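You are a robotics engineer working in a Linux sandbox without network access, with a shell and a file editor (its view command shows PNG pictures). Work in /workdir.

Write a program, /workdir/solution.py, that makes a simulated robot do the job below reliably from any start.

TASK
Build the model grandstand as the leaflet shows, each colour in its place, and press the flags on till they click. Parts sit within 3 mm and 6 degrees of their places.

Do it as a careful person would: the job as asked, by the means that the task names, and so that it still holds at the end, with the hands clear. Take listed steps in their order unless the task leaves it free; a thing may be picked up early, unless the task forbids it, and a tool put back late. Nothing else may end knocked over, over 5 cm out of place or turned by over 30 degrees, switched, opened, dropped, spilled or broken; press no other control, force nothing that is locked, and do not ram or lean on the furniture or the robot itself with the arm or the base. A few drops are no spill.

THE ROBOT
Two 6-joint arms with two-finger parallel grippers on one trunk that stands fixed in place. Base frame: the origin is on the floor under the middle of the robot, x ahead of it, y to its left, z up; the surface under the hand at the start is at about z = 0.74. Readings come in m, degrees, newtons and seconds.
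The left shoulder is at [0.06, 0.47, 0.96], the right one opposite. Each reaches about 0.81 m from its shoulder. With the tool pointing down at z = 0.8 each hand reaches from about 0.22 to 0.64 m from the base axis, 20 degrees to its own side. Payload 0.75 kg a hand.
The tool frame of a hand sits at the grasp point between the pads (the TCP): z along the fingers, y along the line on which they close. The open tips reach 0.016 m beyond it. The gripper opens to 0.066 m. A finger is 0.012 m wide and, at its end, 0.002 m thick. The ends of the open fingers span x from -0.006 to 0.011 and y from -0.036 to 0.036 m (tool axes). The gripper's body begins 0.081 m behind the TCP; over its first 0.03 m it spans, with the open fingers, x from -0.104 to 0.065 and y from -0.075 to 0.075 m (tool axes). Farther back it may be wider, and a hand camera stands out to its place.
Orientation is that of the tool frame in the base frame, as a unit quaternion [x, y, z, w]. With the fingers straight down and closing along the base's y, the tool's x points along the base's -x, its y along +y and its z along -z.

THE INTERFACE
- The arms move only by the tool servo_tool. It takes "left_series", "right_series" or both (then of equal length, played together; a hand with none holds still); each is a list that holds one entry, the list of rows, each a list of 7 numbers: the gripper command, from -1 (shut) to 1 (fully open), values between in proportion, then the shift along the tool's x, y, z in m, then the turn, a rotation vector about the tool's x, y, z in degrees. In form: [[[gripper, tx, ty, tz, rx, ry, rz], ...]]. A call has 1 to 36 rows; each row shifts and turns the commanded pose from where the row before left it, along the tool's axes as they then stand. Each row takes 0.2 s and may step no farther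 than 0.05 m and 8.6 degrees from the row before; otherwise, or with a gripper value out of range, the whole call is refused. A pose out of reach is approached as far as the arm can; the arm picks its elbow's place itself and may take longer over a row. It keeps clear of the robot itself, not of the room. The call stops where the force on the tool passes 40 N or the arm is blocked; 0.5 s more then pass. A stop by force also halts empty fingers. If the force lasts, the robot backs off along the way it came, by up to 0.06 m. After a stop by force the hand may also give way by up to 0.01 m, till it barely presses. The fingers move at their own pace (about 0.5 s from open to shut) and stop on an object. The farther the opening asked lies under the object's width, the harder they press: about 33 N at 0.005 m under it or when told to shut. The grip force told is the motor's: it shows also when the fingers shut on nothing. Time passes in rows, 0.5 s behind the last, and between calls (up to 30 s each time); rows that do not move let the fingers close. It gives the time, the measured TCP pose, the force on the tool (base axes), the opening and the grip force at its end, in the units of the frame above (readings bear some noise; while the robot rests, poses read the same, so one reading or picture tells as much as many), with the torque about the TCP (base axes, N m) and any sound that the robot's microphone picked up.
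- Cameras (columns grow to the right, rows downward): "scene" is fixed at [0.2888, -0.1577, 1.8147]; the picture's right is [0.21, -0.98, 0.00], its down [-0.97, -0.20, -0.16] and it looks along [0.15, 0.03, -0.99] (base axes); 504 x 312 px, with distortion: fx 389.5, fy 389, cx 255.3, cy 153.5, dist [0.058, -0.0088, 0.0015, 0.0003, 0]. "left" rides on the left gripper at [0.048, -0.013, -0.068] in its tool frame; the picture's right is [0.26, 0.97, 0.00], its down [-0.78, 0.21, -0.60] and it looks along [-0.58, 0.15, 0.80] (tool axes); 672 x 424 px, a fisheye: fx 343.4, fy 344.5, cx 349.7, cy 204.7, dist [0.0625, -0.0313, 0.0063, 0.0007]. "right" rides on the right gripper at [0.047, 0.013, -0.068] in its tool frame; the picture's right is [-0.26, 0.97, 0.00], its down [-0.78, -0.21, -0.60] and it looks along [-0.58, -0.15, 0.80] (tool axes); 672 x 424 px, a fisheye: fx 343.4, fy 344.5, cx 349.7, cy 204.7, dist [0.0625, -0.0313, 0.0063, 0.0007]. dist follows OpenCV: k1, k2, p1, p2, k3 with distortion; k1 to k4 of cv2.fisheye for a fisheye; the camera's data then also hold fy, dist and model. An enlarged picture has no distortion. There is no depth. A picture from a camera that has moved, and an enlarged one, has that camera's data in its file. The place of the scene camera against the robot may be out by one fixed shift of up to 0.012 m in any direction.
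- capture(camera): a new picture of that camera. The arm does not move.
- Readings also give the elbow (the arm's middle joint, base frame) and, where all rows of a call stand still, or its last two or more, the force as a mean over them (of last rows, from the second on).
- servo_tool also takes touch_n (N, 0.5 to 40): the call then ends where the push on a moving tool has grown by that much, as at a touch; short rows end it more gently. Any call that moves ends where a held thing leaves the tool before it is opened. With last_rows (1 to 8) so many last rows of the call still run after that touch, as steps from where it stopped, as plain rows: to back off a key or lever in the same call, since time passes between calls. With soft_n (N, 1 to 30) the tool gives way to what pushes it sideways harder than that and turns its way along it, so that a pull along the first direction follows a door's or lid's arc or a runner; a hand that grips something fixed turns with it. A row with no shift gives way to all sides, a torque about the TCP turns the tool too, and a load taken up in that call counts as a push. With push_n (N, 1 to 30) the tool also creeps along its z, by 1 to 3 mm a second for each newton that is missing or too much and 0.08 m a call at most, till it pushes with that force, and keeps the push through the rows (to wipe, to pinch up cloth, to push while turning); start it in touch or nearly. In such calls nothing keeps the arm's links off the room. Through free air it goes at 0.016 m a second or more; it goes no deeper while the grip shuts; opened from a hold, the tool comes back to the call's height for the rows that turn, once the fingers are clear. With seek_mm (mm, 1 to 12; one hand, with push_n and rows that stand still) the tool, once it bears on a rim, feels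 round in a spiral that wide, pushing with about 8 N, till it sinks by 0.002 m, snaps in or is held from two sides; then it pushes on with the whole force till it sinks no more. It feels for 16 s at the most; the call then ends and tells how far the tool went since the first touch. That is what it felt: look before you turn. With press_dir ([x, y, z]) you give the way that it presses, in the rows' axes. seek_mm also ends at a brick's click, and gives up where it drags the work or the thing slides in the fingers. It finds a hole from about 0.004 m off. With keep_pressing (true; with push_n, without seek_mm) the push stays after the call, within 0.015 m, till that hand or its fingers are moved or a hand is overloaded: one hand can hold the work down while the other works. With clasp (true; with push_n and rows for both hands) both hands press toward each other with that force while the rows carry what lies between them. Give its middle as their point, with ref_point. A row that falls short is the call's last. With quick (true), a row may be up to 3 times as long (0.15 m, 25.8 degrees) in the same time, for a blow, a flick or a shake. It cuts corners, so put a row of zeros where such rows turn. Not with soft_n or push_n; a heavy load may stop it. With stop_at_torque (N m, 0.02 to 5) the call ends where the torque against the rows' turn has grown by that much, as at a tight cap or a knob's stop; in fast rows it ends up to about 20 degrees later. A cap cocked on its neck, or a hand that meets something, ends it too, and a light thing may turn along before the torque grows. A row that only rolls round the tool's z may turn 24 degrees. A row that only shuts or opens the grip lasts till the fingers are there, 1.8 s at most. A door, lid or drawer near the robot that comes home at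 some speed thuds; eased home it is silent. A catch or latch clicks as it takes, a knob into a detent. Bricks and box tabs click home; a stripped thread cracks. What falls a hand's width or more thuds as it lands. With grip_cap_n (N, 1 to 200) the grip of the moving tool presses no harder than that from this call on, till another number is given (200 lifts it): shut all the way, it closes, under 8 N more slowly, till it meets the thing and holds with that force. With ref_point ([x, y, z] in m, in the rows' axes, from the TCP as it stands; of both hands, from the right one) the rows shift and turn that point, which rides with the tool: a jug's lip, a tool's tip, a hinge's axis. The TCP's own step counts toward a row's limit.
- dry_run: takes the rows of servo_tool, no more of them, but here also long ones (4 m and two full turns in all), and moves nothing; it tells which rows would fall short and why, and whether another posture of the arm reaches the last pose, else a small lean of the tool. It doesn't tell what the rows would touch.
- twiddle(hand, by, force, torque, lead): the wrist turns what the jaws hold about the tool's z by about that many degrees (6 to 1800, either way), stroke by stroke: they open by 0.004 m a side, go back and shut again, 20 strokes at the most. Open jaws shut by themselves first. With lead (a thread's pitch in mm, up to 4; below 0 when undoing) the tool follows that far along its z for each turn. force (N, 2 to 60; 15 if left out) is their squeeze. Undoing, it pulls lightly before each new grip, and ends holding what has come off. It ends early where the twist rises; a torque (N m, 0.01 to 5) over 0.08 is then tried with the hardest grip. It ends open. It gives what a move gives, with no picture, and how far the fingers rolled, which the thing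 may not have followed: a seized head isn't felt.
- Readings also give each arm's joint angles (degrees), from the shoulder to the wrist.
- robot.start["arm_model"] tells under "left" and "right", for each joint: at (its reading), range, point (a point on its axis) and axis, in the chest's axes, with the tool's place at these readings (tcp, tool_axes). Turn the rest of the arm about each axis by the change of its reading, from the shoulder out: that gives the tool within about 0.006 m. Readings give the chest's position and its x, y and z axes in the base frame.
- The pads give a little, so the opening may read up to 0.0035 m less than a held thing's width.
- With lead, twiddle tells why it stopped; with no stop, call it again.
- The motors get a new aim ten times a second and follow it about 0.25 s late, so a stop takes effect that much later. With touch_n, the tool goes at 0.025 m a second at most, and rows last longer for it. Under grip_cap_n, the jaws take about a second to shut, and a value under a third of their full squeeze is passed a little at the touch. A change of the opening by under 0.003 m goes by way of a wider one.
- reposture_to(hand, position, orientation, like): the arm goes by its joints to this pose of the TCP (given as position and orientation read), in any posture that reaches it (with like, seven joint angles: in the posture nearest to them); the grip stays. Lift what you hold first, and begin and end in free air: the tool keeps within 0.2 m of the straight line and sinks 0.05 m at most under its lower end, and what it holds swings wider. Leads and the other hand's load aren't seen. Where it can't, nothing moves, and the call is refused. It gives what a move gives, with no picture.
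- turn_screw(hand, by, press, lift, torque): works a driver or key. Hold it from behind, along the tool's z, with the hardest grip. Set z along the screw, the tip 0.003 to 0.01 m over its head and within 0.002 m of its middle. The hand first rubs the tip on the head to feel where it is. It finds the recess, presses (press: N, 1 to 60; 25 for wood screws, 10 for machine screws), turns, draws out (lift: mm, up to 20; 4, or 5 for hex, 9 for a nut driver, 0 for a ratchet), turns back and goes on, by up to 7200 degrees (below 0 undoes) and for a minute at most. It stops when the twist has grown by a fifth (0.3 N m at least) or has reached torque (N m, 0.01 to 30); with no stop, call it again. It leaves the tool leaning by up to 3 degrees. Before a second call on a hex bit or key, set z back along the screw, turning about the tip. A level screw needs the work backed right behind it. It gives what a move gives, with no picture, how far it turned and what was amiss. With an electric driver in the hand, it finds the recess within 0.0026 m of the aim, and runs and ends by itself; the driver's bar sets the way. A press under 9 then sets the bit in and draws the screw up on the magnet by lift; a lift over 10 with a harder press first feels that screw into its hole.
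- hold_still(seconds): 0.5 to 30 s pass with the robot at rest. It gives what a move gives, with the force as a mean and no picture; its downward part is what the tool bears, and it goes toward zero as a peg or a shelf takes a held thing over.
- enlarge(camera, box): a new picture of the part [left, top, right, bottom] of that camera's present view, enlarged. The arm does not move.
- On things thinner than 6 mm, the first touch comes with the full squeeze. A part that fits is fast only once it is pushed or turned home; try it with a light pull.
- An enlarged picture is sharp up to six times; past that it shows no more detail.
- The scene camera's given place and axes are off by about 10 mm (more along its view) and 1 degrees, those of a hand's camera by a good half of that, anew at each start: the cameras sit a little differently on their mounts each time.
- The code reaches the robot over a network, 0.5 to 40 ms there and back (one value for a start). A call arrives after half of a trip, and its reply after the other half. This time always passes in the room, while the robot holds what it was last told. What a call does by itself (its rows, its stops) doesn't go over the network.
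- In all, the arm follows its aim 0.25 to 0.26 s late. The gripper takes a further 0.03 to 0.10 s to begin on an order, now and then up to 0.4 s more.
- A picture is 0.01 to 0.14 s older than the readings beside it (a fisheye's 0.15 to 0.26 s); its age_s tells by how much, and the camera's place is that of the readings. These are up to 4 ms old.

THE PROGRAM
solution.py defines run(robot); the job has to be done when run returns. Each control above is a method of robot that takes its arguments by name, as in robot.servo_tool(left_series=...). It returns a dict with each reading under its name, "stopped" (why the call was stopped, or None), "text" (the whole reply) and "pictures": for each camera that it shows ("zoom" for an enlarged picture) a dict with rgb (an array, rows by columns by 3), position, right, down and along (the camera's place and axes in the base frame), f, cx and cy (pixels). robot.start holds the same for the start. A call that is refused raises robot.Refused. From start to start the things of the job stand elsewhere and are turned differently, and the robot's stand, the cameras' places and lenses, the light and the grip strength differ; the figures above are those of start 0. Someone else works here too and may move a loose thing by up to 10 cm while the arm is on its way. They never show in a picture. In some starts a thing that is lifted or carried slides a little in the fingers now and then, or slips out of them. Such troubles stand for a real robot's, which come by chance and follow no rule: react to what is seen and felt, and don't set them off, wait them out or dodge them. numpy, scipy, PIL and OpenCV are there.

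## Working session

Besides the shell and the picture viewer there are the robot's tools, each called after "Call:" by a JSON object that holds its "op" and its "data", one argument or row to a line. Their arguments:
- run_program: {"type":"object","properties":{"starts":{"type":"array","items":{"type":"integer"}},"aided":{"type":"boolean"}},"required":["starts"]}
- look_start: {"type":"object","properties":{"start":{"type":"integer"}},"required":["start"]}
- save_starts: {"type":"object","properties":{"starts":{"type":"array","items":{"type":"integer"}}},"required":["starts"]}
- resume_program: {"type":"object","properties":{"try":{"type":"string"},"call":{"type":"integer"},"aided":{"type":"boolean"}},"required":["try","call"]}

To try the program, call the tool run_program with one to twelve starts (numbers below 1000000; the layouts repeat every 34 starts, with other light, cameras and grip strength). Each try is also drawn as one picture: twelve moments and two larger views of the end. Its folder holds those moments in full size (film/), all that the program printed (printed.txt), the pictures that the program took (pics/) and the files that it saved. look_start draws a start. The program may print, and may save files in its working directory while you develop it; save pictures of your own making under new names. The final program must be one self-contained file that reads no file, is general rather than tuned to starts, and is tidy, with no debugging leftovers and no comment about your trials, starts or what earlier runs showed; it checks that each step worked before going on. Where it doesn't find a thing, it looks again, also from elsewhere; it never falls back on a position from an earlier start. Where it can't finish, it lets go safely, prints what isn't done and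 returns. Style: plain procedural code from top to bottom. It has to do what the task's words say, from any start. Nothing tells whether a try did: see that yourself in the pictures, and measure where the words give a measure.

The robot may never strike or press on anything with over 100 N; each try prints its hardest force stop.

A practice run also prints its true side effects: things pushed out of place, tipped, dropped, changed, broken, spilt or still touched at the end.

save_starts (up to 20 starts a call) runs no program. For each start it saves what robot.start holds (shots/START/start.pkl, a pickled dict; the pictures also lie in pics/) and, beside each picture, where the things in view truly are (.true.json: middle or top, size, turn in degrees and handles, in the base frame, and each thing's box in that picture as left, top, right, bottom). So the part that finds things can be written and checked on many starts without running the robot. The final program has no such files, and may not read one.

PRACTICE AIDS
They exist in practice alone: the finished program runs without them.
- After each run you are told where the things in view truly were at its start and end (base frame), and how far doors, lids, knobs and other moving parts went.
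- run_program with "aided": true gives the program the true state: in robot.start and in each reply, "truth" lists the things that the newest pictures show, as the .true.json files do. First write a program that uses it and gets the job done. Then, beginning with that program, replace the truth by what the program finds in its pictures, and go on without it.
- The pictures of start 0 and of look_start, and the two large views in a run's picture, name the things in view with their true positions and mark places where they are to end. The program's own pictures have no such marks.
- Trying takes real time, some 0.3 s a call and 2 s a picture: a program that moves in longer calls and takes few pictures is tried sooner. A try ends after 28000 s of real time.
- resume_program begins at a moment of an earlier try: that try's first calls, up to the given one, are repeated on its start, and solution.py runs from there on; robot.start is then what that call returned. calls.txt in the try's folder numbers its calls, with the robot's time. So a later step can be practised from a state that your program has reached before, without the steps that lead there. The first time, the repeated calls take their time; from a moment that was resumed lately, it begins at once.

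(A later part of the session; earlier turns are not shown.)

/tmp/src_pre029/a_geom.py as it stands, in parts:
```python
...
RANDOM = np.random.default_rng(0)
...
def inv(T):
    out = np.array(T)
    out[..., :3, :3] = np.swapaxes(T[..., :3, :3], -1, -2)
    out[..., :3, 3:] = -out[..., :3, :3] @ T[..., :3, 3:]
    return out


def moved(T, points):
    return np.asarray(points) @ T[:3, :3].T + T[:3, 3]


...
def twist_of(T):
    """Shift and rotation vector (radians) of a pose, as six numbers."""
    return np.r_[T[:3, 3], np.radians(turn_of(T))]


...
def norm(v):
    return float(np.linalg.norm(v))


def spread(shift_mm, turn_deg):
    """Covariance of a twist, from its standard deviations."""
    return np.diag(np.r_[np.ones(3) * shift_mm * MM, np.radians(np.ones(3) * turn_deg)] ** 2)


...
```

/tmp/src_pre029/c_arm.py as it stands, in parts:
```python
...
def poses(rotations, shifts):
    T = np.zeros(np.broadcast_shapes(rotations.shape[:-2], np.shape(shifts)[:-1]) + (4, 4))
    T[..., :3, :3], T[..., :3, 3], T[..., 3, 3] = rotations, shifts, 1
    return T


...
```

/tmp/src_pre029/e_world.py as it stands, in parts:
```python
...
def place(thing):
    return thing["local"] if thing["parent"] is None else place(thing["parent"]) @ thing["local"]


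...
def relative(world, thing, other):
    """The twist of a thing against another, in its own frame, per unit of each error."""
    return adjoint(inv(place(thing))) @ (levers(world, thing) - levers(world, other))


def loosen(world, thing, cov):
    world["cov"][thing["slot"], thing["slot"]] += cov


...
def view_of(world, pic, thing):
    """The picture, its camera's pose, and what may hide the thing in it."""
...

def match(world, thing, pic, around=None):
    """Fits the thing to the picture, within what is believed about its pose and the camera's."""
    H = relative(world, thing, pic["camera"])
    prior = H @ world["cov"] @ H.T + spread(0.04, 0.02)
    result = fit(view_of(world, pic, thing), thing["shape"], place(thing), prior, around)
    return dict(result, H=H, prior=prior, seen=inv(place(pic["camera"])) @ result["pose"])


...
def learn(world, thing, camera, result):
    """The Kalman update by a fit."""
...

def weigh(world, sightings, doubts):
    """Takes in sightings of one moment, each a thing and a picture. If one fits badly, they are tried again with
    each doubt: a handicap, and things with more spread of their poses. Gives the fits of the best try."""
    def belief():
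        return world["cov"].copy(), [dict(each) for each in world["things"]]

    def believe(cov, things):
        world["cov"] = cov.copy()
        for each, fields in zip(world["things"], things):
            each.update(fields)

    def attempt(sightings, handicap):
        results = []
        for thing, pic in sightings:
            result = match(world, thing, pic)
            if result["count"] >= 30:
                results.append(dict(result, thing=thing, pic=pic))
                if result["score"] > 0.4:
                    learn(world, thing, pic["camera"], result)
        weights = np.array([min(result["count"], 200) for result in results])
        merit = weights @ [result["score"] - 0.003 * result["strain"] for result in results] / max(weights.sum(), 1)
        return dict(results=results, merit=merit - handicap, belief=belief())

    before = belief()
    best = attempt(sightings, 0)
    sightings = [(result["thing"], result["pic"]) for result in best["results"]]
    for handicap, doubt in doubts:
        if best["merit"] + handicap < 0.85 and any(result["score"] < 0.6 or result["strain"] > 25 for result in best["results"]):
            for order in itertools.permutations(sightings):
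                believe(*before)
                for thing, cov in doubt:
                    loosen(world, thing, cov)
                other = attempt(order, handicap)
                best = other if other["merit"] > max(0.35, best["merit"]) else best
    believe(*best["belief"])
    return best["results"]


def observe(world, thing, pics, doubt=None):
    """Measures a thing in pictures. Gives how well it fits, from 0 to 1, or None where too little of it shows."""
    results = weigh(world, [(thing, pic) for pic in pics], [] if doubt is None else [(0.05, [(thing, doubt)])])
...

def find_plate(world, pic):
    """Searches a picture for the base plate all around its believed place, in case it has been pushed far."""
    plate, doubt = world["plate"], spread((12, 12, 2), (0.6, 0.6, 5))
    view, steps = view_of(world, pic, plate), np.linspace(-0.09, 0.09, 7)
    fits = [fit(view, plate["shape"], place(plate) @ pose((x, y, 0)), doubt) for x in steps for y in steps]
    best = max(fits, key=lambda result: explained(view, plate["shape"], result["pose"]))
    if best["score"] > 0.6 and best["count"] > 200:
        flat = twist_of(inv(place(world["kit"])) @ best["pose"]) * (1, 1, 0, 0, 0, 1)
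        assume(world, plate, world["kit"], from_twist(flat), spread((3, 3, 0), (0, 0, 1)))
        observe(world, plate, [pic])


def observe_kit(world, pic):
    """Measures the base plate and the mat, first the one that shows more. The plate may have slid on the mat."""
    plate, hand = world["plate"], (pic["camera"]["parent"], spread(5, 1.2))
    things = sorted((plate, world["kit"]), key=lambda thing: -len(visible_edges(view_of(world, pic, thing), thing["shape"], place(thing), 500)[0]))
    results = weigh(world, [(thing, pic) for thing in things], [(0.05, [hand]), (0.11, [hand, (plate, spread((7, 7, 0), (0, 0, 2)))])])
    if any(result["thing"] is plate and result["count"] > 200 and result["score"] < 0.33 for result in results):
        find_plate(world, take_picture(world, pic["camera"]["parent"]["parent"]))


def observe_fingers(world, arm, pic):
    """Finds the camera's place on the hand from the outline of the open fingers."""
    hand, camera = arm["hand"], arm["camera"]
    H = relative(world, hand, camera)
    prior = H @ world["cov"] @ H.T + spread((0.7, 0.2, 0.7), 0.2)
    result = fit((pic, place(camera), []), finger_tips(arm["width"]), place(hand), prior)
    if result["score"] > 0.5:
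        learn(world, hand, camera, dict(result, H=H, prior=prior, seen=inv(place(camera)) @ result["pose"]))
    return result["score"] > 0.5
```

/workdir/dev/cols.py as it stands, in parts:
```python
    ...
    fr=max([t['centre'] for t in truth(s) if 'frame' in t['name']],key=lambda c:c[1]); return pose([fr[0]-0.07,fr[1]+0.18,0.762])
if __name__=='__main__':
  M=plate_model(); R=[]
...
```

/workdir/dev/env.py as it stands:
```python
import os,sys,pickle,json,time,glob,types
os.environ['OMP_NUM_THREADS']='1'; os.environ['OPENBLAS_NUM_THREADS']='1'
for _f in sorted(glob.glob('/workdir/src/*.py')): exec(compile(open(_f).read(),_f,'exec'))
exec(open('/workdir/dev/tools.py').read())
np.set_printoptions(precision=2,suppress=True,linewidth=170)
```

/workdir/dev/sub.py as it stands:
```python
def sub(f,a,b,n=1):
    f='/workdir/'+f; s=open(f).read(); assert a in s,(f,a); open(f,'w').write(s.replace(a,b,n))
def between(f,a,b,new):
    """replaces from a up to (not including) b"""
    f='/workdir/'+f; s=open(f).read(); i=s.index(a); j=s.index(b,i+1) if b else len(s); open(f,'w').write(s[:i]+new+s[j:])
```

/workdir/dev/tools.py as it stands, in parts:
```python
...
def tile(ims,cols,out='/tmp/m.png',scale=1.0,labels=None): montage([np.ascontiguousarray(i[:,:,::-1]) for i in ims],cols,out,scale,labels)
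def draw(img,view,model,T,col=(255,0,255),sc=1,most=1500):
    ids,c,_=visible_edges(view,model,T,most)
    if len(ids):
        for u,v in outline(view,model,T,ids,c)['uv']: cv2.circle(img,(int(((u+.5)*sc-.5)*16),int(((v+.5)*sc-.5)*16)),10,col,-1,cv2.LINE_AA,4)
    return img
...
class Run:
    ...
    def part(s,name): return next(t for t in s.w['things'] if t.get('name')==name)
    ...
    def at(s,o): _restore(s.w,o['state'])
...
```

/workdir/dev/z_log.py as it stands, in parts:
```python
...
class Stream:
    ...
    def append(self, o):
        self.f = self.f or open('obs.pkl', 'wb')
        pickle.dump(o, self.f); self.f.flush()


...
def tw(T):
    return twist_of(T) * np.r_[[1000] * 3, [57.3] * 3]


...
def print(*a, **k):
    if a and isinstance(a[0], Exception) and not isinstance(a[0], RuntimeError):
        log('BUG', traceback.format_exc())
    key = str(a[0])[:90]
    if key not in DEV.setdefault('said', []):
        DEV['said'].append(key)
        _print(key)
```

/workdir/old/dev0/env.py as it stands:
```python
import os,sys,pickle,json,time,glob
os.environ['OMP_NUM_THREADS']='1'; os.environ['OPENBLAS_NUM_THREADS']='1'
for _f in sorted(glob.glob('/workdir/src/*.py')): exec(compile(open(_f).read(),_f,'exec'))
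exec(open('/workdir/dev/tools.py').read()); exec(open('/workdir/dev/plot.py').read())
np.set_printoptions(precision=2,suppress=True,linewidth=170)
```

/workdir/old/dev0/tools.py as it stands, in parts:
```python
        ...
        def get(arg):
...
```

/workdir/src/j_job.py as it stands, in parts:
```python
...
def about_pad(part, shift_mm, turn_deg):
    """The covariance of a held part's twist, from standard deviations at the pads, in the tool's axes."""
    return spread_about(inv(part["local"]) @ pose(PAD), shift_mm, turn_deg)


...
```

View /tmp/m.png

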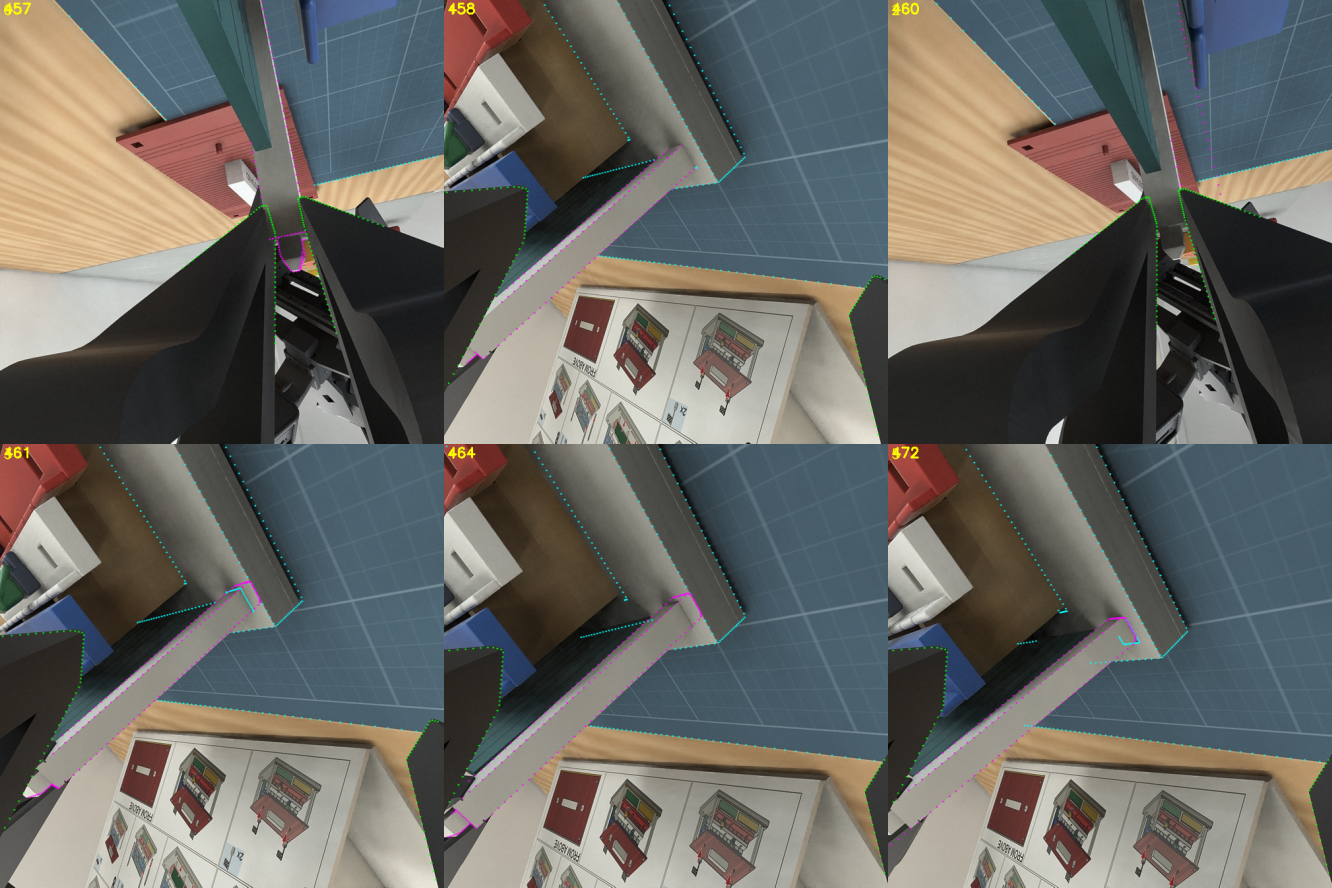

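```bash
cd /workdir && grep -n "fit 461 L\|fit 458 L" runs/029_start46/log.txt | cut -c1-140 | head -40; cat > dev/t_jumps.py <<'EOF'
exec(open('/workdir/dev/env.py').read())
# replays observe_kit on logged pictures that used doubts
import collections
STAT=[]
def weigh2(world, sightings, doubts):
    def belief(): return world["cov"].copy(), [dict(each) for each in world["things"]]
    def believe(cov, things):
        world["cov"] = cov.copy()
        for each, fields in zip(world["things"], things): each.update(fields)
for run in map(int,sys.argv[1:]):
  for d in sorted(glob.glob('/workdir/runs/%03d_start*'%run)):
    s=int(d.split('start')[1])
    if not os.path.exists(d+'/data.pkl'): continue
    R=Run(run,s); w=R.w; by=collections.defaultdict(list)
    for k,o in enumerate(R.obs):
        if o.get('thing') in ('kit','base plate'): by[o['index']].append(k)
    n=0; lastq={}
    for i,ks in sorted(by.items()):
        if i not in R.taken or i<30: continue
        arm=w['arms'][R.taken[i]['arm']]; R.at(R.taken[i]); A=inv(place(w['plate']))@place(arm['camera']); P0=w['plate']['local']
        q=arm['joints'].copy(); mv=np.abs(q-lastq.get(arm['name'],q+99)).max(); lastq[arm['name']]=q
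        if len(ks)<=2 or ks[-1]+1>=len(R.obs): continue
        n+=1
        R.at(R.obs[ks[-1]+1]); B=inv(place(w['plate']))@place(arm['camera']); P1=w['plate']['local']
        pt=np.array([0,0,0.15]); j=norm(moved(A,pt)-moved(B,pt))*1000
        if j>(3 if mv<2 else 8): print(run,s,i,arm['name'][0],'moved %.1f jump %.1f plate %.1f'%(mv,j,norm(tw(inv(P0)@P1)[:3])),' '.join('%s%.2f'%(R.obs[k]['thing'][0],R.obs[k]['score']) for k in ks))
    print(run,s,'doubted',n,'of',len(by))
EOF
python dev/t_jumps.py 27 29
```

```text
1030: 458  726.4   fit 458 L base plate score 0.52 n 152 strain 0.1 d [-0.03 -0.01 -0.01 -0.01  0.01  0.  ] sd [0.16 0.28 0.21 0.06 0.06 0.0
1031: 458  726.4   fit 458 L kit score 0.97 n 39 strain 0.0 d [ 0.01 -0.01  0.01 -0.01 -0.    0.01] sd [0.2  0.31 0.2  0.05 0.06 0.05]
1032: 458  726.4   fit 458 L base plate score 0.58 n 128 strain 0.3 d [-0.19 -0.91 -0.03 -0.29  0.19 -0.31] sd [0.31 0.59 0.44 0.2  0.19 0.2
1033: 458  726.4   fit 458 L kit score 0.97 n 38 strain 1.2 d [ 0.14  0.38  0.09  0.08 -0.17  0.11] sd [0.35 0.54 0.41 0.16 0.11 0.17]
1034: 458  726.4   fit 458 L kit score 0.97 n 39 strain 0.0 d [-0.01 -0.02  0.   -0.01  0.01  0.01] sd [4.85 5.03 5.32 0.83 1.06 0.87]
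1035: 458  726.4   fit 458 L base plate score 0.52 n 153 strain 0.2 d [-0.06 -0.18  0.05 -0.1   0.02 -0.08] sd [0.29 0.51 0.43 0.17 0.11 0.1
1036: 458  726.4   fit 458 L base plate score 0.58 n 129 strain 0.2 d [-0.23 -1.04 -0.06 -0.33  0.22 -0.36] sd [0.32 0.58 0.45 0.2  0.2  0.2
1037: 458  726.4   fit 458 L kit score 0.97 n 39 strain 0.2 d [ 1.04  0.16 -0.    0.02 -0.02 -0.23] sd [0.7  4.08 0.45 0.2  0.19 0.21]
1038: 458  726.4   fit 458 L kit score 0.97 n 39 strain 0.0 d [-0.01 -0.02  0.   -0.01  0.01  0.01] sd [4.85 5.03 5.32 0.83 1.06 0.87]
1039: 458  726.4   fit 458 L base plate score 0.58 n 129 strain 0.3 d [-0.18 -0.87 -0.05 -0.27  0.18 -0.31] sd [0.31 0.59 0.44 0.2  0.19 0.2
1041: 458  726.4   fit 458 L back left post score 0.85 n 120 strain 0.6 d [ 0.37 -0.09  0.33  0.18  0.03  0.08] sd [0.16 0.67 0.1  0.34 0.09
1047: 461  729.5   fit 461 L base plate score 0.56 n 152 strain 2.8 d [-0.18  0.28 -0.26  0.04  0.03  0.06] sd [0.21 0.34 0.28 0.12 0.08 0.1
1048: 461  729.5   fit 461 L kit score 0.98 n 38 strain 0.7 d [-0.11 -0.03 -0.04 -0.    0.03 -0.01] sd [0.27 0.42 0.27 0.12 0.07 0.12]
1049: 461  729.5   fit 461 L base plate score 0.57 n 152 strain 0.0 d [-0.16  0.19 -0.26  0.02  0.09  0.05] sd [0.31 0.55 0.41 0.2  0.18 0.2
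1050: 461  729.5   fit 461 L kit score 0.98 n 38 strain 0.1 d [ 0.01  0.1  -0.01  0.04 -0.02 -0.01] sd [0.36 0.56 0.38 0.16 0.1  0.17]
1051: 461  729.5   fit 461 L kit score 0.98 n 38 strain 0.0 d [-0.3   0.02 -0.22  0.01  0.04 -0.01] sd [4.86 5.04 5.32 0.84 1.06 0.88]
1052: 461  729.5   fit 461 L base plate score 0.56 n 153 strain 0.0 d [ 0.13  0.28 -0.06  0.06  0.03  0.08] sd [0.28 0.46 0.38 0.16 0.1  0.1
1053: 461  729.5   fit 461 L base plate score 0.71 n 89 strain 10.4 d [  5.67 -16.49 -10.76  -0.44   0.32  -0.3 ] sd [1.44 1.74 2.56 0.64 0.
1054: 461  729.5   fit 461 L kit score 0.97 n 43 strain 7.2 d [ 9.64 -0.86 -1.14  0.34 -0.23 -0.45] sd [0.57 3.53 0.48 0.07 0.23 0.08]
1055: 461  729.5   fit 461 L kit score 0.98 n 38 strain 0.0 d [-0.29  0.02 -0.22  0.01  0.04 -0.01] sd [4.86 5.04 5.32 0.84 1.06 0.88]
1056: 461  729.5   fit 461 L base plate score 0.57 n 153 strain 0.0 d [ 0.14  0.17 -0.04  0.01  0.04  0.07] sd [0.31 0.55 0.4  0.19 0.18 0.1
1058: 461  729.5   fit 461 L back left post score 0.22 n 188 strain 4.4 d [ 1.25 -0.95  0.45 -0.07  0.33  0.32] sd [0.25 0.46 0.32 0.4  0.12
1060: 461  729.5   fit 461 L back left post score 0.27 n 135 strain 2.2 d [ 0.56 -1.89  0.77 -0.72  0.19 -0.75] sd [0.65 1.31 0.26 0.41 0.2 
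1061: 461  729.5   fit 461 L back left post score 0.64 n 177 strain 18.5 d [10.7   1.09 12.09  4.14  0.97 -0.19] sd [0.1  0.25 0.17 0.8  0.2
27 34 822 r moved 125.7 jump 10.6 plate 0.0 b0.55 k0.97 b0.81
27 34 893 l moved 0.2 jump 5.6 plate 0.0 k0.47 b0.00 k0.59 k0.61
27 34 doubted 35 of 358
27 35 648 r moved 0.0 jump 9.9 plate 0.0 k0.31 b0.00 k0.64
27 35 757 l moved 0.5 jump 6.5 plate 0.0 k0.49 b0.00 k0.55 k0.55
27 35 doubted 32 of 317
27 37 doubted 8 of 159
27 38 678 r moved 1.1 jump 3.9 plate 0.4 b0.36 k0.99 b0.76 k0.97 k0.99 b0.45 b0.76 k0.99 k0.99 b0.76
27 38 695 l moved 0.3 jump 4.6 plate 3.8 k0.76 b0.19 k0.76 b0.24 b0.46 k0.71 k0.76 b0.42 b0.47 k0.76
27 38 doubted 31 of 336
27 40 618 l moved 0.0 jump 14.5 plate 0.0 b0.58 k0.96 b0.71
27 40 637 l moved 71.7 jump 10.9 plate 0.0 b0.44 k0.97 b0.76
27 40 807 l moved 38.6 jump 10.1 plate 0.0 b0.49 k0.00 b0.74
27 40 906 l moved 0.0 jump 208.2 plate 0.0 k0.48 b0.00 k0.53 k0.60
27 40 911 l moved 86.4 jump 8.4 plate 8.0 k0.74 b0.46 k0.74 b0.46 b0.42 k0.75 k0.74 b0.43 b0.43 k0.74
27 40 912 l moved 0.0 jump 84.1 plate 2.6 k0.69 b0.53 k0.70 b0.63 b0.64 k0.70
27 40 924 l moved 0.0 jump 97.5 plate 0.1 k0.59 b0.36 k0.65 b0.30 b0.50 k0.56 k0.66 b0.50 b0.51 k0.63
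27 40 931 r moved 0.0 jump 125.2 plate 2.2 k0.60 b0.43 k0.74 b0.43 b0.75 k0.26 k0.73 b0.39 b0.75 k0.30
27 40 937 r moved 0.0 jump 175.5 plate 0.2 k0.74 b0.54 k0.75 b0.55 b0.63 k0.55 k0.76 b0.56 b0.61 k0.68
27 40 940 r moved 0.0 jump 101.2 plate 0.3 k0.79 b0.48 k0.80 b0.49 b0.59 k0.77 k0.80 b0.54 b0.59 k0.79
27 40 950 r moved 31.1 jump 139.8 plate 0.0 k0.70 b0.48 k0.70 b0.48 b0.50 k0.70 k0.70 b0.49 b0.51 k0.70
27 40 981 l moved 30.3 jump 309.3 plate 0.1 b0.42 k0.96 b0.41 k0.96 k0.97 b0.34 b0.41 k0.96 k0.97 b0.43
27 40 1040 l moved 0.6 jump 3.3 plate 0.0 k0.46 b0.00 k0.51 k0.50
27 40 doubted 74 of 420
27 41 391 r moved 2.9 jump 18.7 plate 5.2 k0.76 b0.44 k0.77 b0.45 b0.91 k0.41 k0.77 b0.44 b0.92 k0.85
27 41 651 r moved 1.9 jump 3.7 plate 3.3 b0.43 k0.99 b0.49 k0.98 k0.99 b0.45 b0.46 k0.99 k0.99 b0.64
27 41 743 r moved 0.4 jump 5.8 plate 0.0 b0.57 k0.96 b0.70
27 41 doubted 17 of 343
27 42 688 r moved 1.6 jump 6.1 plate 3.4 b0.34 k0.93 b0.50 k0.78 k0.94 b0.33 b0.50 k0.75 k0.94 b0.67
27 42 691 r moved 1.9 jump 3.4 plate 2.6 b0.35 k0.92 b0.44 k0.93 k0.93 b0.41 b0.44 k0.78 k0.93 b0.67
27 42 843 l moved 30.4 jump 10.6 plate 7.9 b0.41 k0.97 b0.60 k0.89 k0.97 b0.47 b0.62 k0.97 k0.97 b0.60
27 42 901 l moved 0.2 jump 5.6 plate 0.1 k0.58 b0.00 k0.69
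27 42 doubted 42 of 364
27 45 667 r moved 0.9 jump 3.4 plate 0.7 b0.41 k0.98 b0.63 k0.97 k0.98 b0.33 b0.63 k0.98 k0.98 b0.72
27 45 doubted 29 of 332
27 47 438 r moved 3.3 jump 8.2 plate 0.0 b0.80 k0.38 b0.80 k0.47 k0.55 b0.79 b0.79 k0.51 k0.62 b0.77
27 47 500 r moved 140.7 jump 31.3 plate 0.9 b0.23 k0.23 b0.61 k0.61 k0.59 b0.77 b0.71 k0.44 k0.62 b0.83
27 47 503 r moved 53.1 jump 27.8 plate 0.0 k0.19 b0.00 k0.63 k0.63
27 47 509 r moved 57.9 jump 30.5 plate 0.1 k0.08 b0.23 k0.23 b0.59 b0.59 k0.66 k0.24 b0.64 b0.64 k0.24
27 47 513 r moved 6.8 jump 9.5 plate 0.0 k0.48 b0.00 k0.69
27 47 521 r moved 66.8 jump 9.0 plate 0.0 b0.20 k0.84 b0.87 k0.93 k0.88 b0.87
27 47 522 l moved 20.2 jump 13.2 plate 0.0 b0.48 k0.63 b0.77
27 47 556 l moved 0.1 jump 3.6 plate 0.0 b0.45 k0.00 b0.68
27 47 565 r moved 78.7 jump 24.1 plate 1.5 k0.15 b0.26 k0.65 b0.72 b0.58 k0.60 k0.64 b0.73 b0.61 k0.68
27 47 568 r moved 107.6 jump 21.5 plate 0.0 k0.26 b0.00 k0.69
27 47 577 r moved 209.2 jump 15.8 plate 0.0 b0.28 k0.33 b0.61 k0.61 k0.57 b0.76 b0.62 k0.63 k0.57 b0.77
27 47 591 l moved 35.9 jump 10.0 plate 0.1 k0.40 b0.75 k0.42 b0.77 b0.73 k0.62
27 47 620 l moved 3.3 jump 9.5 plate 0.4 k0.52 b0.59 k0.51 b0.60 b0.73 k0.46
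27 47 626 r moved 44.2 jump 16.3 plate 3.1 b0.19 k0.97 b0.91 k0.96 k0.97 b0.86
27 47 709 r moved 63.1 jump 20.8 plate 0.0 k0.35 b0.00 k0.73
27 47 745 r moved 51.0 jump 11.1 plate 0.0 k0.56 b0.55 k0.64 b0.67 b0.61 k0.66
27 47 752 r moved 93.6 jump 10.6 plate 0.0 k0.42 b0.34 k0.74 b0.44 b0.39 k0.74 k0.74 b0.52 b0.41 k0.50
27 47 789 r moved 77.8 jump 11.9 plate 0.0 k0.27 b0.00 k0.71
27 47 810 r moved 186.0 jump 11.7 plate 0.0 k0.82 b0.63 k0.83 b0.70 b0.66 k0.78
27 47 811 l moved 182.8 jump 10.5 plate 0.0 k0.32 b0.00 k0.61
27 47 837 r moved 94.2 jump 20.8 plate 0.0 k0.26 b0.00 k0.75
27 47 842 r moved 90.4 jump 19.1 plate 0.0 k0.30 b0.21 k0.76 b0.66 b0.32 k0.76
27 47 845 r moved 103.7 jump 17.7 plate 0.0 k0.37 b0.00 k0.68
27 47 850 r moved 253.7 jump 18.5 plate 0.0 k0.47 b0.29 k0.78 b0.63 b0.49 k0.55
27 47 879 r moved 66.0 jump 18.3 plate 0.0 k0.29 b0.38 k0.76 b0.70 b0.60 k0.58
27 47 883 r moved 0.0 jump 91.0 plate 0.0 k0.43 b0.00 k0.48 k0.47
27 47 885 r moved 43.8 jump 13.7 plate 0.0 k0.33 b0.36 k0.89
27 47 888 r moved 115.8 jump 16.3 plate 0.0 k0.18 b0.00 k0.77
27 47 891 r moved 65.5 jump 11.7 plate 0.0 k0.65 b0.48 k0.72 b0.52 b0.45 k0.71 k0.71 b0.58 b0.49 k0.72
27 47 895 r moved 22.9 jump 11.6 plate 0.0 k0.70 b0.67 k0.74 b0.67 b0.62 k0.76
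27 47 900 r moved 149.2 jump 17.5 plate 0.0 k0.46 b0.27 k0.76 b0.59 b0.42 k0.75 k0.76 b0.61 b0.54 k0.62
27 47 918 r moved 245.7 jump 13.4 plate 0.0 k0.27 b0.43 k0.67 b0.49 b0.48 k0.24 k0.67 b0.66 b0.49 k0.57
27 47 952 r moved 191.4 jump 11.5 plate 0.0 k0.58 b0.16 k0.79 b0.53 b0.58 k0.72 k0.79 b0.58 b0.56 k0.72
27 47 972 r moved 203.4 jump 14.8 plate 0.0 k0.31 b0.00 k0.59 k0.59
27 47 996 l moved 142.2 jump 9.6 plate 0.0 k0.55 b0.88 k0.56 b0.88 b0.11 k0.56 k0.56 b0.85 b0.09 k0.56
27 47 1019 r moved 58.9 jump 16.1 plate 0.0 k0.36 b0.00 k0.49 k0.48
27 47 1035 l moved 214.3 jump 9.4 plate 0.2 b0.51 k0.54 b0.59 k0.70 k0.60 b0.77
27 47 1065 r moved 48.5 jump 9.1 plate 0.1 b0.32 k0.95 b0.33 k0.97 k0.97 b0.69
27 47 1089 r moved 0.2 jump 7.8 plate 4.2 b0.13 k0.50 b0.43 k0.00 k0.90 b0.42 b0.54 k0.81 k0.86 b0.42
27 47 1124 r moved 43.1 jump 13.1 plate 1.2 k0.45 b0.38 k0.76 b0.52 b0.49 k0.73 k0.76 b0.49 b0.51 k0.75
27 47 1127 r moved 48.4 jump 12.5 plate 0.0 k0.55 b0.00 k0.75
27 47 1130 r moved 65.2 jump 13.1 plate 0.4 k0.52 b0.34 k0.74 b0.46 b0.44 k0.72 k0.73 b0.49 b0.42 k0.74
27 47 1131 r moved 0.0 jump 68.5 plate 0.2 k0.76 b0.42 k0.83 b0.40 b0.51 k0.69 k0.83 b0.50 b0.51 k0.82
27 47 1133 r moved 73.2 jump 14.8 plate 0.0 k0.38 b0.52 k0.75
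27 47 1136 r moved 77.5 jump 8.0 plate 0.4 k0.72 b0.54 k0.74 b0.55 b0.55 k0.32 k0.74 b0.57 b0.54 k0.74
27 47 1144 r moved 33.9 jump 11.1 plate 0.0 k0.66 b0.48 k0.70 b0.51 b0.50 k0.71 k0.70 b0.53 b0.50 k0.70
27 47 1162 r moved 153.9 jump 12.5 plate 0.1 k0.77 b0.46 k0.85 b0.46 b0.33 k0.85 k0.85 b0.48 b0.34 k0.85
27 47 1172 r moved 53.9 jump 14.1 plate 0.0 k0.63 b0.44 k0.75 b0.44 b0.39 k0.75 k0.75 b0.44 b0.38 k0.75
27 47 1175 r moved 64.0 jump 15.5 plate 0.0 k0.43 b0.33 k0.80 b0.54 b0.38 k0.80 k0.80 b0.53 b0.40 k0.80
27 47 1182 r moved 99.1 jump 8.6 plate 0.0 k0.75 b0.37 k0.76 b0.37 b0.41 k0.62 k0.76 b0.51 b0.41 k0.75
27 47 1191 r moved 170.1 jump 15.2 plate 0.0 k0.47 b0.00 k0.84
27 47 1197 r moved 25.1 jump 10.9 plate 0.0 k0.69 b0.48 k0.73 b0.48 b0.42 k0.72 k0.73 b0.47 b0.43 k0.70
27 47 1208 r moved 105.6 jump 12.6 plate 0.0 k0.46 b0.25 k0.74 b0.45 b0.58 k0.73 k0.74 b0.52 b0.55 k0.74
27 47 1214 r moved 64.2 jump 12.1 plate 0.0 k0.64 b0.58 k0.71 b0.59 b0.62 k0.69 k0.71 b0.61 b0.60 k0.71
27 47 1215 r moved 0.0 jump 106.9 plate 0.0 k0.73 b0.56 k0.76 b0.56 b0.72 k0.75 k0.76 b0.56 b0.79 k0.75
27 47 1217 r moved 68.5 jump 13.8 plate 0.0 k0.54 b0.00 k0.78
27 47 1235 r moved 55.2 jump 12.7 plate 0.0 k0.40 b0.00 k0.74
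27 47 1238 r moved 61.8 jump 12.4 plate 0.0 k0.57 b0.00 k0.73
27 47 1246 r moved 168.0 jump 15.2 plate 0.0 k0.46 b0.00 k0.84
27 47 1252 r moved 114.2 jump 14.8 plate 0.0 k0.38 b0.00 k0.64
27 47 1258 r moved 69.6 jump 11.9 plate 0.0 k0.77 b0.00 k0.79
27 47 1264 r moved 61.0 jump 12.9 plate 0.0 k0.76 b0.50 k0.82 b0.49 b0.35 k0.82 k0.83 b0.58 b0.36 k0.82
27 47 1267 r moved 51.6 jump 10.4 plate 0.0 k0.39 b0.00 k0.72
27 47 1270 r moved 65.8 jump 8.6 plate 0.0 k0.76 b0.68 k0.77
27 47 1273 r moved 53.3 jump 11.2 plate 0.0 k0.75 b0.47 k0.79 b0.49 b0.33 k0.79 k0.79 b0.50 b0.33 k0.79
27 47 1274 r moved 0.0 jump 203.0 plate 0.0 k0.87 b0.55 k0.89 b0.56 b0.56 k0.88 k0.89 b0.61 b0.56 k0.88
27 47 1276 r moved 157.5 jump 8.5 plate 2.4 k0.58 b0.40 k0.67 b0.43 b0.43 k0.65 k0.67 b0.54 b0.43 k0.67
27 47 1277 r moved 0.0 jump 96.6 plate 0.8 k0.74 b0.48 k0.77 b0.54 b0.68 k0.76 k0.77 b0.54 b0.66 k0.76
27 47 1279 r moved 46.9 jump 10.6 plate 0.0 k0.73 b0.00 k0.74
27 47 1282 r moved 98.1 jump 9.8 plate 1.0 k0.66 b0.38 k0.69 b0.42 b0.41 k0.69 k0.70 b0.46 b0.41 k0.69
27 47 1290 r moved 25.0 jump 127.7 plate 0.0 k0.70 b0.47 k0.73 b0.47 b0.42 k0.73 k0.73 b0.47 b0.41 k0.73
27 47 1292 r moved 96.2 jump 14.2 plate 0.3 k0.65 b0.39 k0.72 b0.41 b0.28 k0.72 k0.72 b0.42 b0.29 k0.72
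27 47 1302 r moved 90.4 jump 11.1 plate 0.1 k0.80 b0.46 k0.86 b0.45 b0.33 k0.86 k0.86 b0.45 b0.34 k0.86
27 47 1312 r moved 87.6 jump 13.5 plate 0.0 k0.71 b0.33 k0.80 b0.36 b0.32 k0.80 k0.80 b0.41 b0.32 k0.80
27 47 1334 r moved 115.0 jump 237.3 plate 0.0 k0.60 b0.52 k0.69 b0.51 b0.53 k0.67 k0.69 b0.53 b0.53 k0.68
27 47 1336 r moved 110.3 jump 14.3 plate 0.0 k0.68 b0.44 k0.77 b0.45 b0.52 k0.37 k0.77 b0.45 b0.52 k0.75
27 47 1344 r moved 75.5 jump 8.6 plate 0.0 b0.27 k0.90 b0.39 k0.93 k0.93 b0.41 b0.33 k0.93 k0.93 b0.41
27 47 doubted 125 of 493
27 49 644 l moved 0.1 jump 4.0 plate 2.8 k0.83 b0.17 k0.85 b0.22 b0.93 k0.28 k0.85 b0.93 b0.93 k0.84
27 49 doubted 31 of 329
29 36 753 r moved 0.0 jump 4.2 plate 0.0 b0.52 k0.00 b0.73
29 36 doubted 37 of 326
29 37 428 l moved 0.2 jump 3.9 plate 3.2 b0.18 k0.88 b0.66 k0.59 k0.89 b0.22 b0.66 k0.89 k0.88 b0.69
29 37 doubted 35 of 330
29 39 616 r moved 0.1 jump 4.1 plate 0.0 b0.54 k0.97 b0.68
29 39 doubted 64 of 358
29 41 744 l moved 32.5 jump 8.9 plate 6.5 b0.55 k0.98 b0.70 k0.25 k0.98 b0.55 b0.71 k0.98 k0.98 b0.71
29 41 doubted 18 of 328
29 43 568 r moved 1.2 jump 4.1 plate 0.3 b0.26 k0.97 b0.68 k0.98 k0.97 b0.30
29 43 741 r moved 252.2 jump 15.8 plate 14.2 b0.47 k0.96 b0.71 k0.45 k0.97 b0.48 b0.72 k0.97 k0.97 b0.58
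29 43 761 r moved 1.1 jump 11.3 plate 0.0 k0.50 b0.00 k0.61
29 43 764 r moved 2.5 jump 12.0 plate 0.1 k0.54 b0.00 k0.90
29 43 799 r moved 0.0 jump 133.9 plate 0.0 k0.88 b0.27 k0.89 b0.27 b0.46 k0.34 k0.89 b0.43 b0.46 k0.88
29 43 802 r moved 0.0 jump 110.0 plate 8.5 b0.22 k0.81 b0.51 k0.26 k0.81 b0.21 b0.51 k0.54 k0.82 b0.44
29 43 doubted 38 of 338
29 44 doubted 47 of 319
29 46 461 l moved 0.1 jump 22.0 plate 11.6 b0.56 k0.98 b0.57 k0.98 k0.98 b0.56 b0.71 k0.97 k0.98 b0.57
29 46 472 l moved 0.0 jump 3.3 plate 0.0 b0.11 k0.90 b0.53 k0.18 k0.90 b0.44 b0.54 k0.90 k0.90 b0.52
29 46 476 l moved 0.0 jump 9.4 plate 8.8 b0.32 k0.93 b0.55 k0.32 k0.93 b0.37 b0.55 k0.98 k0.93 b0.53
29 46 518 l moved 0.0 jump 155.9 plate 0.0 b0.16 k0.96 b0.31 k0.97 k0.97 b0.15 b0.22 k0.97 k0.97 b0.29
29 46 574 r moved 0.0 jump 145.6 plate 0.0 b0.17 k0.94 b0.27 k0.98 k0.98 b0.29 b0.13 k0.98 k0.98 b0.30
29 46 583 r moved 0.0 jump 103.4 plate 0.0 b0.19 k0.94 b0.21 k0.96 k0.96 b0.20 b0.20 k0.96 k0.96 b0.22
29 46 600 r moved 0.0 jump 114.0 plate 0.0 k0.76 b0.16 k0.77 b0.14 b0.18 k0.77 k0.77 b0.20 b0.13 k0.77
29 46 604 r moved 0.0 jump 176.3 plate 0.0 k0.78 b0.25 k0.80 b0.25 b0.36 k0.80 k0.80 b0.25 b0.32 k0.80
29 46 628 l moved 0.0 jump 80.9 plate 0.0 b0.27 k0.95 b0.27 k0.97 k0.97 b0.28 b0.27 k0.97 k0.97 b0.27
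29 46 679 r moved 0.0 jump 281.8 plate 0.0 b0.57 k0.93 b0.71 k0.95 k0.95 b0.61
29 46 921 r moved 1.6 jump 3.4 plate 0.0 b0.59 k0.00 b0.71
29 46 940 r moved 0.0 jump 107.1 plate 0.2 k0.90 b0.53 k0.90 b0.56 b0.67 k0.89 k0.90 b0.61 b0.67 k0.89
29 46 947 r moved 0.0 jump 127.2 plate 0.0 k0.81 b0.55 k0.83 b0.55 b0.65 k0.82 k0.83 b0.56 b0.65 k0.82
29 46 954 r moved 0.0 jump 127.8 plate 0.0 k0.83 b0.57 k0.84 b0.58 b0.66 k0.84 k0.84 b0.59 b0.67 k0.83
29 46 doubted 104 of 398
29 47 592 r moved 1.2 jump 4.2 plate 1.1 b0.36 k0.98 b0.39 k0.98 k0.98 b0.36 b0.57 k0.98 k0.98 b0.58
29 47 860 r moved 0.4 jump 10.7 plate 0.0 k0.47 b0.00 k0.65
29 47 883 r moved 0.0 jump 112.3 plate 3.3 k0.70 b0.24 k0.82 b0.21 b0.45 k0.33 k0.82 b0.41 b0.46 k0.77
29 47 886 r moved 0.0 jump 97.1 plate 0.3 k0.78 b0.50 k0.79 b0.51 b0.67 k0.45 k0.79 b0.56 b0.67 k0.58
29 47 889 r moved 0.0 jump 138.9 plate 0.1 k0.82 b0.56 k0.85 b0.59 b0.66 k0.83 k0.85 b0.59 b0.66 k0.84
29 47 doubted 52 of 372
29 48 647 r moved 0.0 jump 145.0 plate 0.0 k0.83 b0.59 k0.84 b0.64 b0.68 k0.81 k0.84 b0.66 b0.65 k0.83
29 48 771 l moved 196.0 jump 10.8 plate 0.0 b0.49 k0.99 b0.80
29 48 doubted 19 of 339
29 50 720 r moved 96.3 jump 27.0 plate 0.0 b0.45 k0.96 b0.69 b0.50
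29 50 722 r moved 14.6 jump 8.1 plate 0.0 b0.36 k0.00 b0.68
29 50 807 l moved 0.2 jump 3.9 plate 0.0 k0.56 b0.00 k0.64
29 50 doubted 40 of 322
```

```bash
cd /workdir && cp src/e_world.py /tmp/e_world_old.py && python - <<'EOF'
exec(open('/workdir/dev/sub.py').read())
between('src/e_world.py','def weigh(world, sightings, doubts):','def find_plate(world, pic):','''def weigh(world, sightings, doubts):
    """Takes in sightings of one moment, each a thing and a picture. If one fits badly, they are tried again with each
    doubt: things with more spread of their poses. A try counts by the edges that it matches beyond chance, less a
    handicap for straying from what was believed. Gives the fits of the best try."""
    def belief():
        return world["cov"].copy(), [dict(each) for each in world["things"]]

    def believe(cov, things):
        world["cov"] = cov.copy()
        for each, fields in zip(world["things"], things):
            each.update(fields)

    def attempt(order):
        results = []
        for thing, pic in order:
            result = match(world, thing, pic)
            if result["count"] >= 30:
                results.append(dict(result, thing=thing, pic=pic, weight=min(result["count"], 200)))
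                if result["score"] > 0.4:
                    learn(world, thing, pic["camera"], result)
        gaps = [twist_of(inv(place(thing)) @ place(pic["camera"]) @ seen) for (thing, pic), seen in zip(sightings, expected)]
        strain = max(gap @ np.linalg.solve(prior, gap) for gap, prior in zip(gaps, priors))
        return dict(results=results, matched=sum(result["weight"] * (result["score"] - 0.35) for result in results),
                    weight=sum(result["weight"] for result in results), handicap=0.045 * np.log1p(min(strain, 1500) / 10), belief=belief())

    def merit(one):
        return one["matched"] / max(first["weight"], one["weight"], 100) - one["handicap"]

    expected = [inv(place(pic["camera"])) @ place(thing) for thing, pic in sightings]
    priors = [spread_in(world, thing, pic["camera"])[1] for thing, pic in sightings]
    before = belief()
    best = first = attempt(sightings)
    for doubt in doubts:
        if any(result["score"] < 0.6 or result["strain"] > 25 for result in best["results"]):
            for order in itertools.permutations((result["thing"], result["pic"]) for result in first["results"]):
                believe(*before)
                for thing, cov in doubt:
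                    loosen(world, thing, cov)
                other = attempt(order)
                best = other if other["matched"] > 0 and merit(other) > merit(best) + 0.04 * (best is first) else best
    believe(*best["belief"])
    return best["results"]


def observe(world, thing, pics, doubt=None):
    """Measures a thing in pictures. Gives how well it fits, from 0 to 1, or None where too little of it shows."""
    results = weigh(world, [(thing, pic) for pic in pics], [] if doubt is None else [[(thing, doubt)]])
    return np.mean([result["score"] for result in results]) if results else None


''')
sub('src/e_world.py','''[(0.05, [hand]), (0.11, [hand, (plate, spread((7, 7, 0), (0, 0, 2)))])])''','''[[hand], [hand, (plate, spread((7, 7, 0), (0, 0, 2)))]])''')
sub('src/e_world.py','''def match(world, thing, pic, around=None):
    """Fits the thing to the picture, within what is believed about its pose and the camera's."""
    H = relative(world, thing, pic["camera"])
    prior = H @ world["cov"] @ H.T + spread(0.04, 0.02)
''','''def spread_in(world, thing, camera):
    """How the thing's twist against a camera depends on the errors, and its covariance."""
    H = relative(world, thing, camera)
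    return H, H @ world["cov"] @ H.T + spread(0.04, 0.02)


def match(world, thing, pic, around=None):
    """Fits the thing to the picture, within what is believed about its pose and the camera's."""
    H, prior = spread_in(world, thing, pic["camera"])
''')
EOF
grep -n "def between" -A8 dev/sub.py; grep -n "def weigh" -B3 -A3 src/e_world.py; grep -n "def find_plate" -B6 -A1 src/e_world.py
cat > dev/t_weigh.py <<'EOF'
exec(open('/workdir/dev/env.py').read())
import collections,re
NEW=dict(weigh=weigh,observe=observe,observe_kit=observe_kit)
src=open('/tmp/e_world_old.py').read()
exec(src[src.index('def weigh('):src.index('def observe_fingers')])
OLD=dict(weigh=weigh,observe=observe,observe_kit=observe_kit)
find_plate=lambda *a:None
take_picture=lambda *a:None
def groups(R):
    out=[];cur=None
    for o in R.obs:
        if o.get('step') or o.get('pin'): cur=None; continue
        if o['thing'] is None:
            if cur is None or cur['fits']: cur=dict(pics=[],fits=[]); out.append(cur)
            cur['pics'].append(o['index'])
        elif cur: cur['fits'].append(o)
    return out
def replay(R,g,how):
    globals().update(how); global RANDOM; RANDOM=np.random.default_rng(1)
    pics=[R.pic(i) for i in g['pics']]; w=R.w; names=list(dict.fromkeys(o['thing'] for o in g['fits'] if o['thing'] not in ('kit','base plate')))
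    before={(n,i):inv(place(p['camera']))@place(R.part(n)) for n in ['base plate']+names for i,p in zip(g['pics'],pics)}
    for p in pics: observe_kit(w,p)
    sc={}
    for n in names:
        t=R.part(n); held=any(t['parent'] is a['hand'] for a in w['arms'])
        sc[n]=observe(w,t,pics,about_pad(t,4,8) if held else None if n!=names[-1] and len(names)<4 else spread(3,6))
    return {(n,i):inv(place(p['camera']))@place(R.part(n)) for n in ['base plate']+names for i,p in zip(g['pics'],pics)},before,sc,pics
def dist(R,n,A,B): 
    c=np.concatenate([s['corners'] for s in R.part(n)['shape']['bulk']]); return np.linalg.norm(moved(A,c)-moved(B,c),axis=1).mean()*1000
if __name__=='__main__' and len(sys.argv)>1 and sys.argv[1]!='view':
  for a in sys.argv[1:]:
    run,s=map(int,a.split(':')); R=Run(run,s); n=0
    for g in groups(R):
        c=collections.Counter((o['thing'],o['index']) for o in g['fits'])
        if not c or max(c.values())<2 or g['pics'][0]<30 or len(g['pics'])>2: continue
        n+=1
        A,P,sa,_=replay(R,g,OLD); B,_,sb,_=replay(R,g,NEW)
        d=['%s@%d old %.1f new %.1f'%(k[0],k[1],dist(R,k[0],A[k],P[k]),dist(R,k[0],B[k],P[k]))+(' (%.2f %.2f)'%(sa[k[0]] or 0,sb[k[0]] or 0) if k[0] in sa else '') for k in A if dist(R,k[0],A[k],B[k])>2.5]
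        if d: print(run,s,' | '.join(d[:4]),flush=True)
    print(run,s,'groups',n,flush=True)
elif len(sys.argv)>1:
    ims=[]
    for a in sys.argv[2:]:
        run,s,i=map(int,a.split(':')); R=Run(run,s); g=[g for g in groups(R) if i in g['pics']][0]
        im=R.pic(i)['rgb'].copy()
        for how,col in ((OLD,(255,0,255)),(NEW,(0,255,0))):
            A,P,sa,pics=replay(R,g,how); pic=pics[g['pics'].index(i)]
            for n in ['kit']+[k[0] for k in A if k[1]==i]:
                t=R.part(n); draw(im,view_of(R.w,pic,t),t['shape'],place(t),col,most=250)
        if im.shape[0]!=672: im=np.vstack([im,np.zeros((672-im.shape[0],672,3),np.uint8)])
        cv2.putText(im,a,(5,20),0,0.7,(255,255,0),2); ims.append(im)
    tile(ims,min(len(ims),3),scale=1 if len(ims)<3 else 0.72)
EOF
(timeout 575 python dev/t_weigh.py 29:46 29:43 29:47 29:50 29:36 > /tmp/a.txt 2>&1 &) ; timeout 575 python dev/t_weigh.py 29:37 29:39 29:41 29:44 29:48 27:40 > /tmp/b.txt 2>&1; cat /tmp/a.txt /tmp/b.txt
```

```text
3:def between(f,a,b,new):
4-    """replaces from a up to (not including) b"""
5-    f='/workdir/'+f; s=open(f).read(); i=s.index(a); j=s.index(b,i+1) if b else len(s); open(f,'w').write(s[:i]+new+s[j:])
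240-    world["cov"] = world["cov"] - np.outer(gain, h @ world["cov"])
241-
242-
243:def weigh(world, sightings, doubts):
244-    """Takes in sightings of one moment, each a thing and a picture. If one fits badly, they are tried again with each
245-    doubt: things with more spread of their poses. A try counts by the edges that it matches beyond chance, less a
246-    handicap for straying from what was believed. Gives the fits of the best try."""
287-def observe(world, thing, pics, doubt=None):
288-    """Measures a thing in pictures. Gives how well it fits, from 0 to 1, or None where too little of it shows."""
289-    results = weigh(world, [(thing, pic) for pic in pics], [] if doubt is None else [[(thing, doubt)]])
290-    return np.mean([result["score"] for result in results]) if results else None
291-
292-
293:def find_plate(world, pic):
294-    """Searches a picture for the base plate all around its believed place, in case it has been pushed far."""
29 46 base plate@471 old 0.1 new 8.0 | base plate@472 old 4.7 new 10.7 | back left post@471 old 4.1 new 13.1 (0.51 0.74) | back left post@472 old 2.1 new 11.2 (0.51 0.74)
29 46 base plate@475 old 7.5 new 5.3 | base plate@476 old 9.7 new 0.6 | back left post@475 old 9.8 new 6.1 (0.69 0.66)
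29 46 groups 117
29 43 base plate@741 old 13.8 new 1.4 | roof@741 old 13.5 new 1.3 (0.00 0.00) | right flag@741 old 7.8 new 1.2 (0.67 0.80)
29 43 base plate@761 old 9.6 new 0.7 | base plate@762 old 5.6 new 0.3 | roof@761 old 12.0 new 0.7 (0.42 0.32) | roof@762 old 6.3 new 0.3 (0.42 0.32)
29 43 base plate@802 old 8.6 new 3.6
29 43 groups 46
29 47 left frame@729 old 4.6 new 1.1 (0.76 0.54) | left frame@730 old 4.3 new 1.2 (0.76 0.54) | middle frame@729 old 5.7 new 3.3 (0.50 0.67) | middle frame@730 old 5.6 new 3.1 (0.50 0.67)
29 47 base plate@841 old 6.8 new 1.9 | base plate@842 old 0.2 new 8.7 | roof@841 old 8.0 new 0.9 (0.68 0.57) | roof@842 old 0.2 new 8.7 (0.68 0.57)
29 47 base plate@881 old 0.7 new 2.9
29 47 back left post@925 old 7.1 new 1.2 (0.69 0.57) | back left post@926 old 5.2 new 1.0 (0.69 0.57)
29 47 groups 69
29 50 base plate@709 old 4.7 new 3.4 | base plate@713 old 4.7 new 3.4 | roof@709 old 3.6 new 3.5 (0.00 0.00) | roof@713 old 3.6 new 3.5 (0.00 0.00)
29 50 groups 46
29 37 base plate@335 old 4.7 new 3.4 | blue row@335 old 6.7 new 3.4 (0.00 0.00)
29 37 yellow board@435 old 6.6 new 1.1 (0.84 0.66) | yellow board@436 old 7.1 new 1.4 (0.84 0.66)
29 37 yellow board@439 old 5.6 new 0.8 (0.83 0.62) | yellow board@440 old 5.9 new 0.9 (0.83 0.62)
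29 37 base plate@628 old 2.4 new 0.6
29 37 base plate@707 old 3.6 new 0.8
29 37 groups 46
29 39 middle frame@590 old 4.4 new 1.0 (0.72 0.52) | middle frame@591 old 5.1 new 0.6 (0.72 0.52)
29 39 base plate@611 old 2.7 new 1.7 | base plate@612 old 2.3 new 2.0
29 39 groups 76
29 41 base plate@744 old 4.7 new 2.4 | roof@744 old 2.9 new 2.2 (0.00 0.00) | left flag@744 old 9.0 new 3.1 (0.78 0.77)
29 41 groups 24
29 44 left frame@662 old 5.0 new 0.8 (0.72 0.61) | left frame@663 old 4.2 new 0.6 (0.72 0.61)
29 44 groups 56
29 48 middle frame@705 old 3.2 new 0.5 (0.88 0.56) | middle frame@706 old 3.5 new 1.9 (0.88 0.56)
29 48 back right post@840 old 3.6 new 0.9 (0.80 0.60) | back right post@841 old 3.4 new 1.7 (0.80 0.60)
29 48 groups 24
27 40 wall@441 old 5.4 new 1.9 (0.63 0.69) | wall@442 old 5.6 new 1.7 (0.63 0.69)
27 40 wall@455 old 8.9 new 2.5 (0.72 0.60) | wall@456 old 9.4 new 2.6 (0.72 0.60)
27 40 base plate@906 old 7.9 new 1.2
27 40 base plate@912 old 3.1 new 3.7
27 40 base plate@924 old 2.9 new 0.7
27 40 base plate@930 old 1.6 new 4.9
27 40 base plate@1040 old 4.0 new 1.3 | roof@1040 old 3.4 new 1.2 (0.70 0.74) | right flag@1040 old 2.5 new 1.1 (0.80 0.79)
27 40 groups 90
```

```bash
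cd /workdir && python dev/t_weigh.py view 29:37:435 29:37:436 29:47:842 29:47:730 29:43:741 27:40:456; tail -3 /tmp/a.txt
```

```text
29 50 base plate@709 old 4.7 new 3.4 | base plate@713 old 4.7 new 3.4 | roof@709 old 3.6 new 3.5 (0.00 0.00) | roof@713 old 3.6 new 3.5 (0.00 0.00)
29 50 groups 46
29 36 green figure@308 old 2.5 new 2.9 (0.53 0.45)
```

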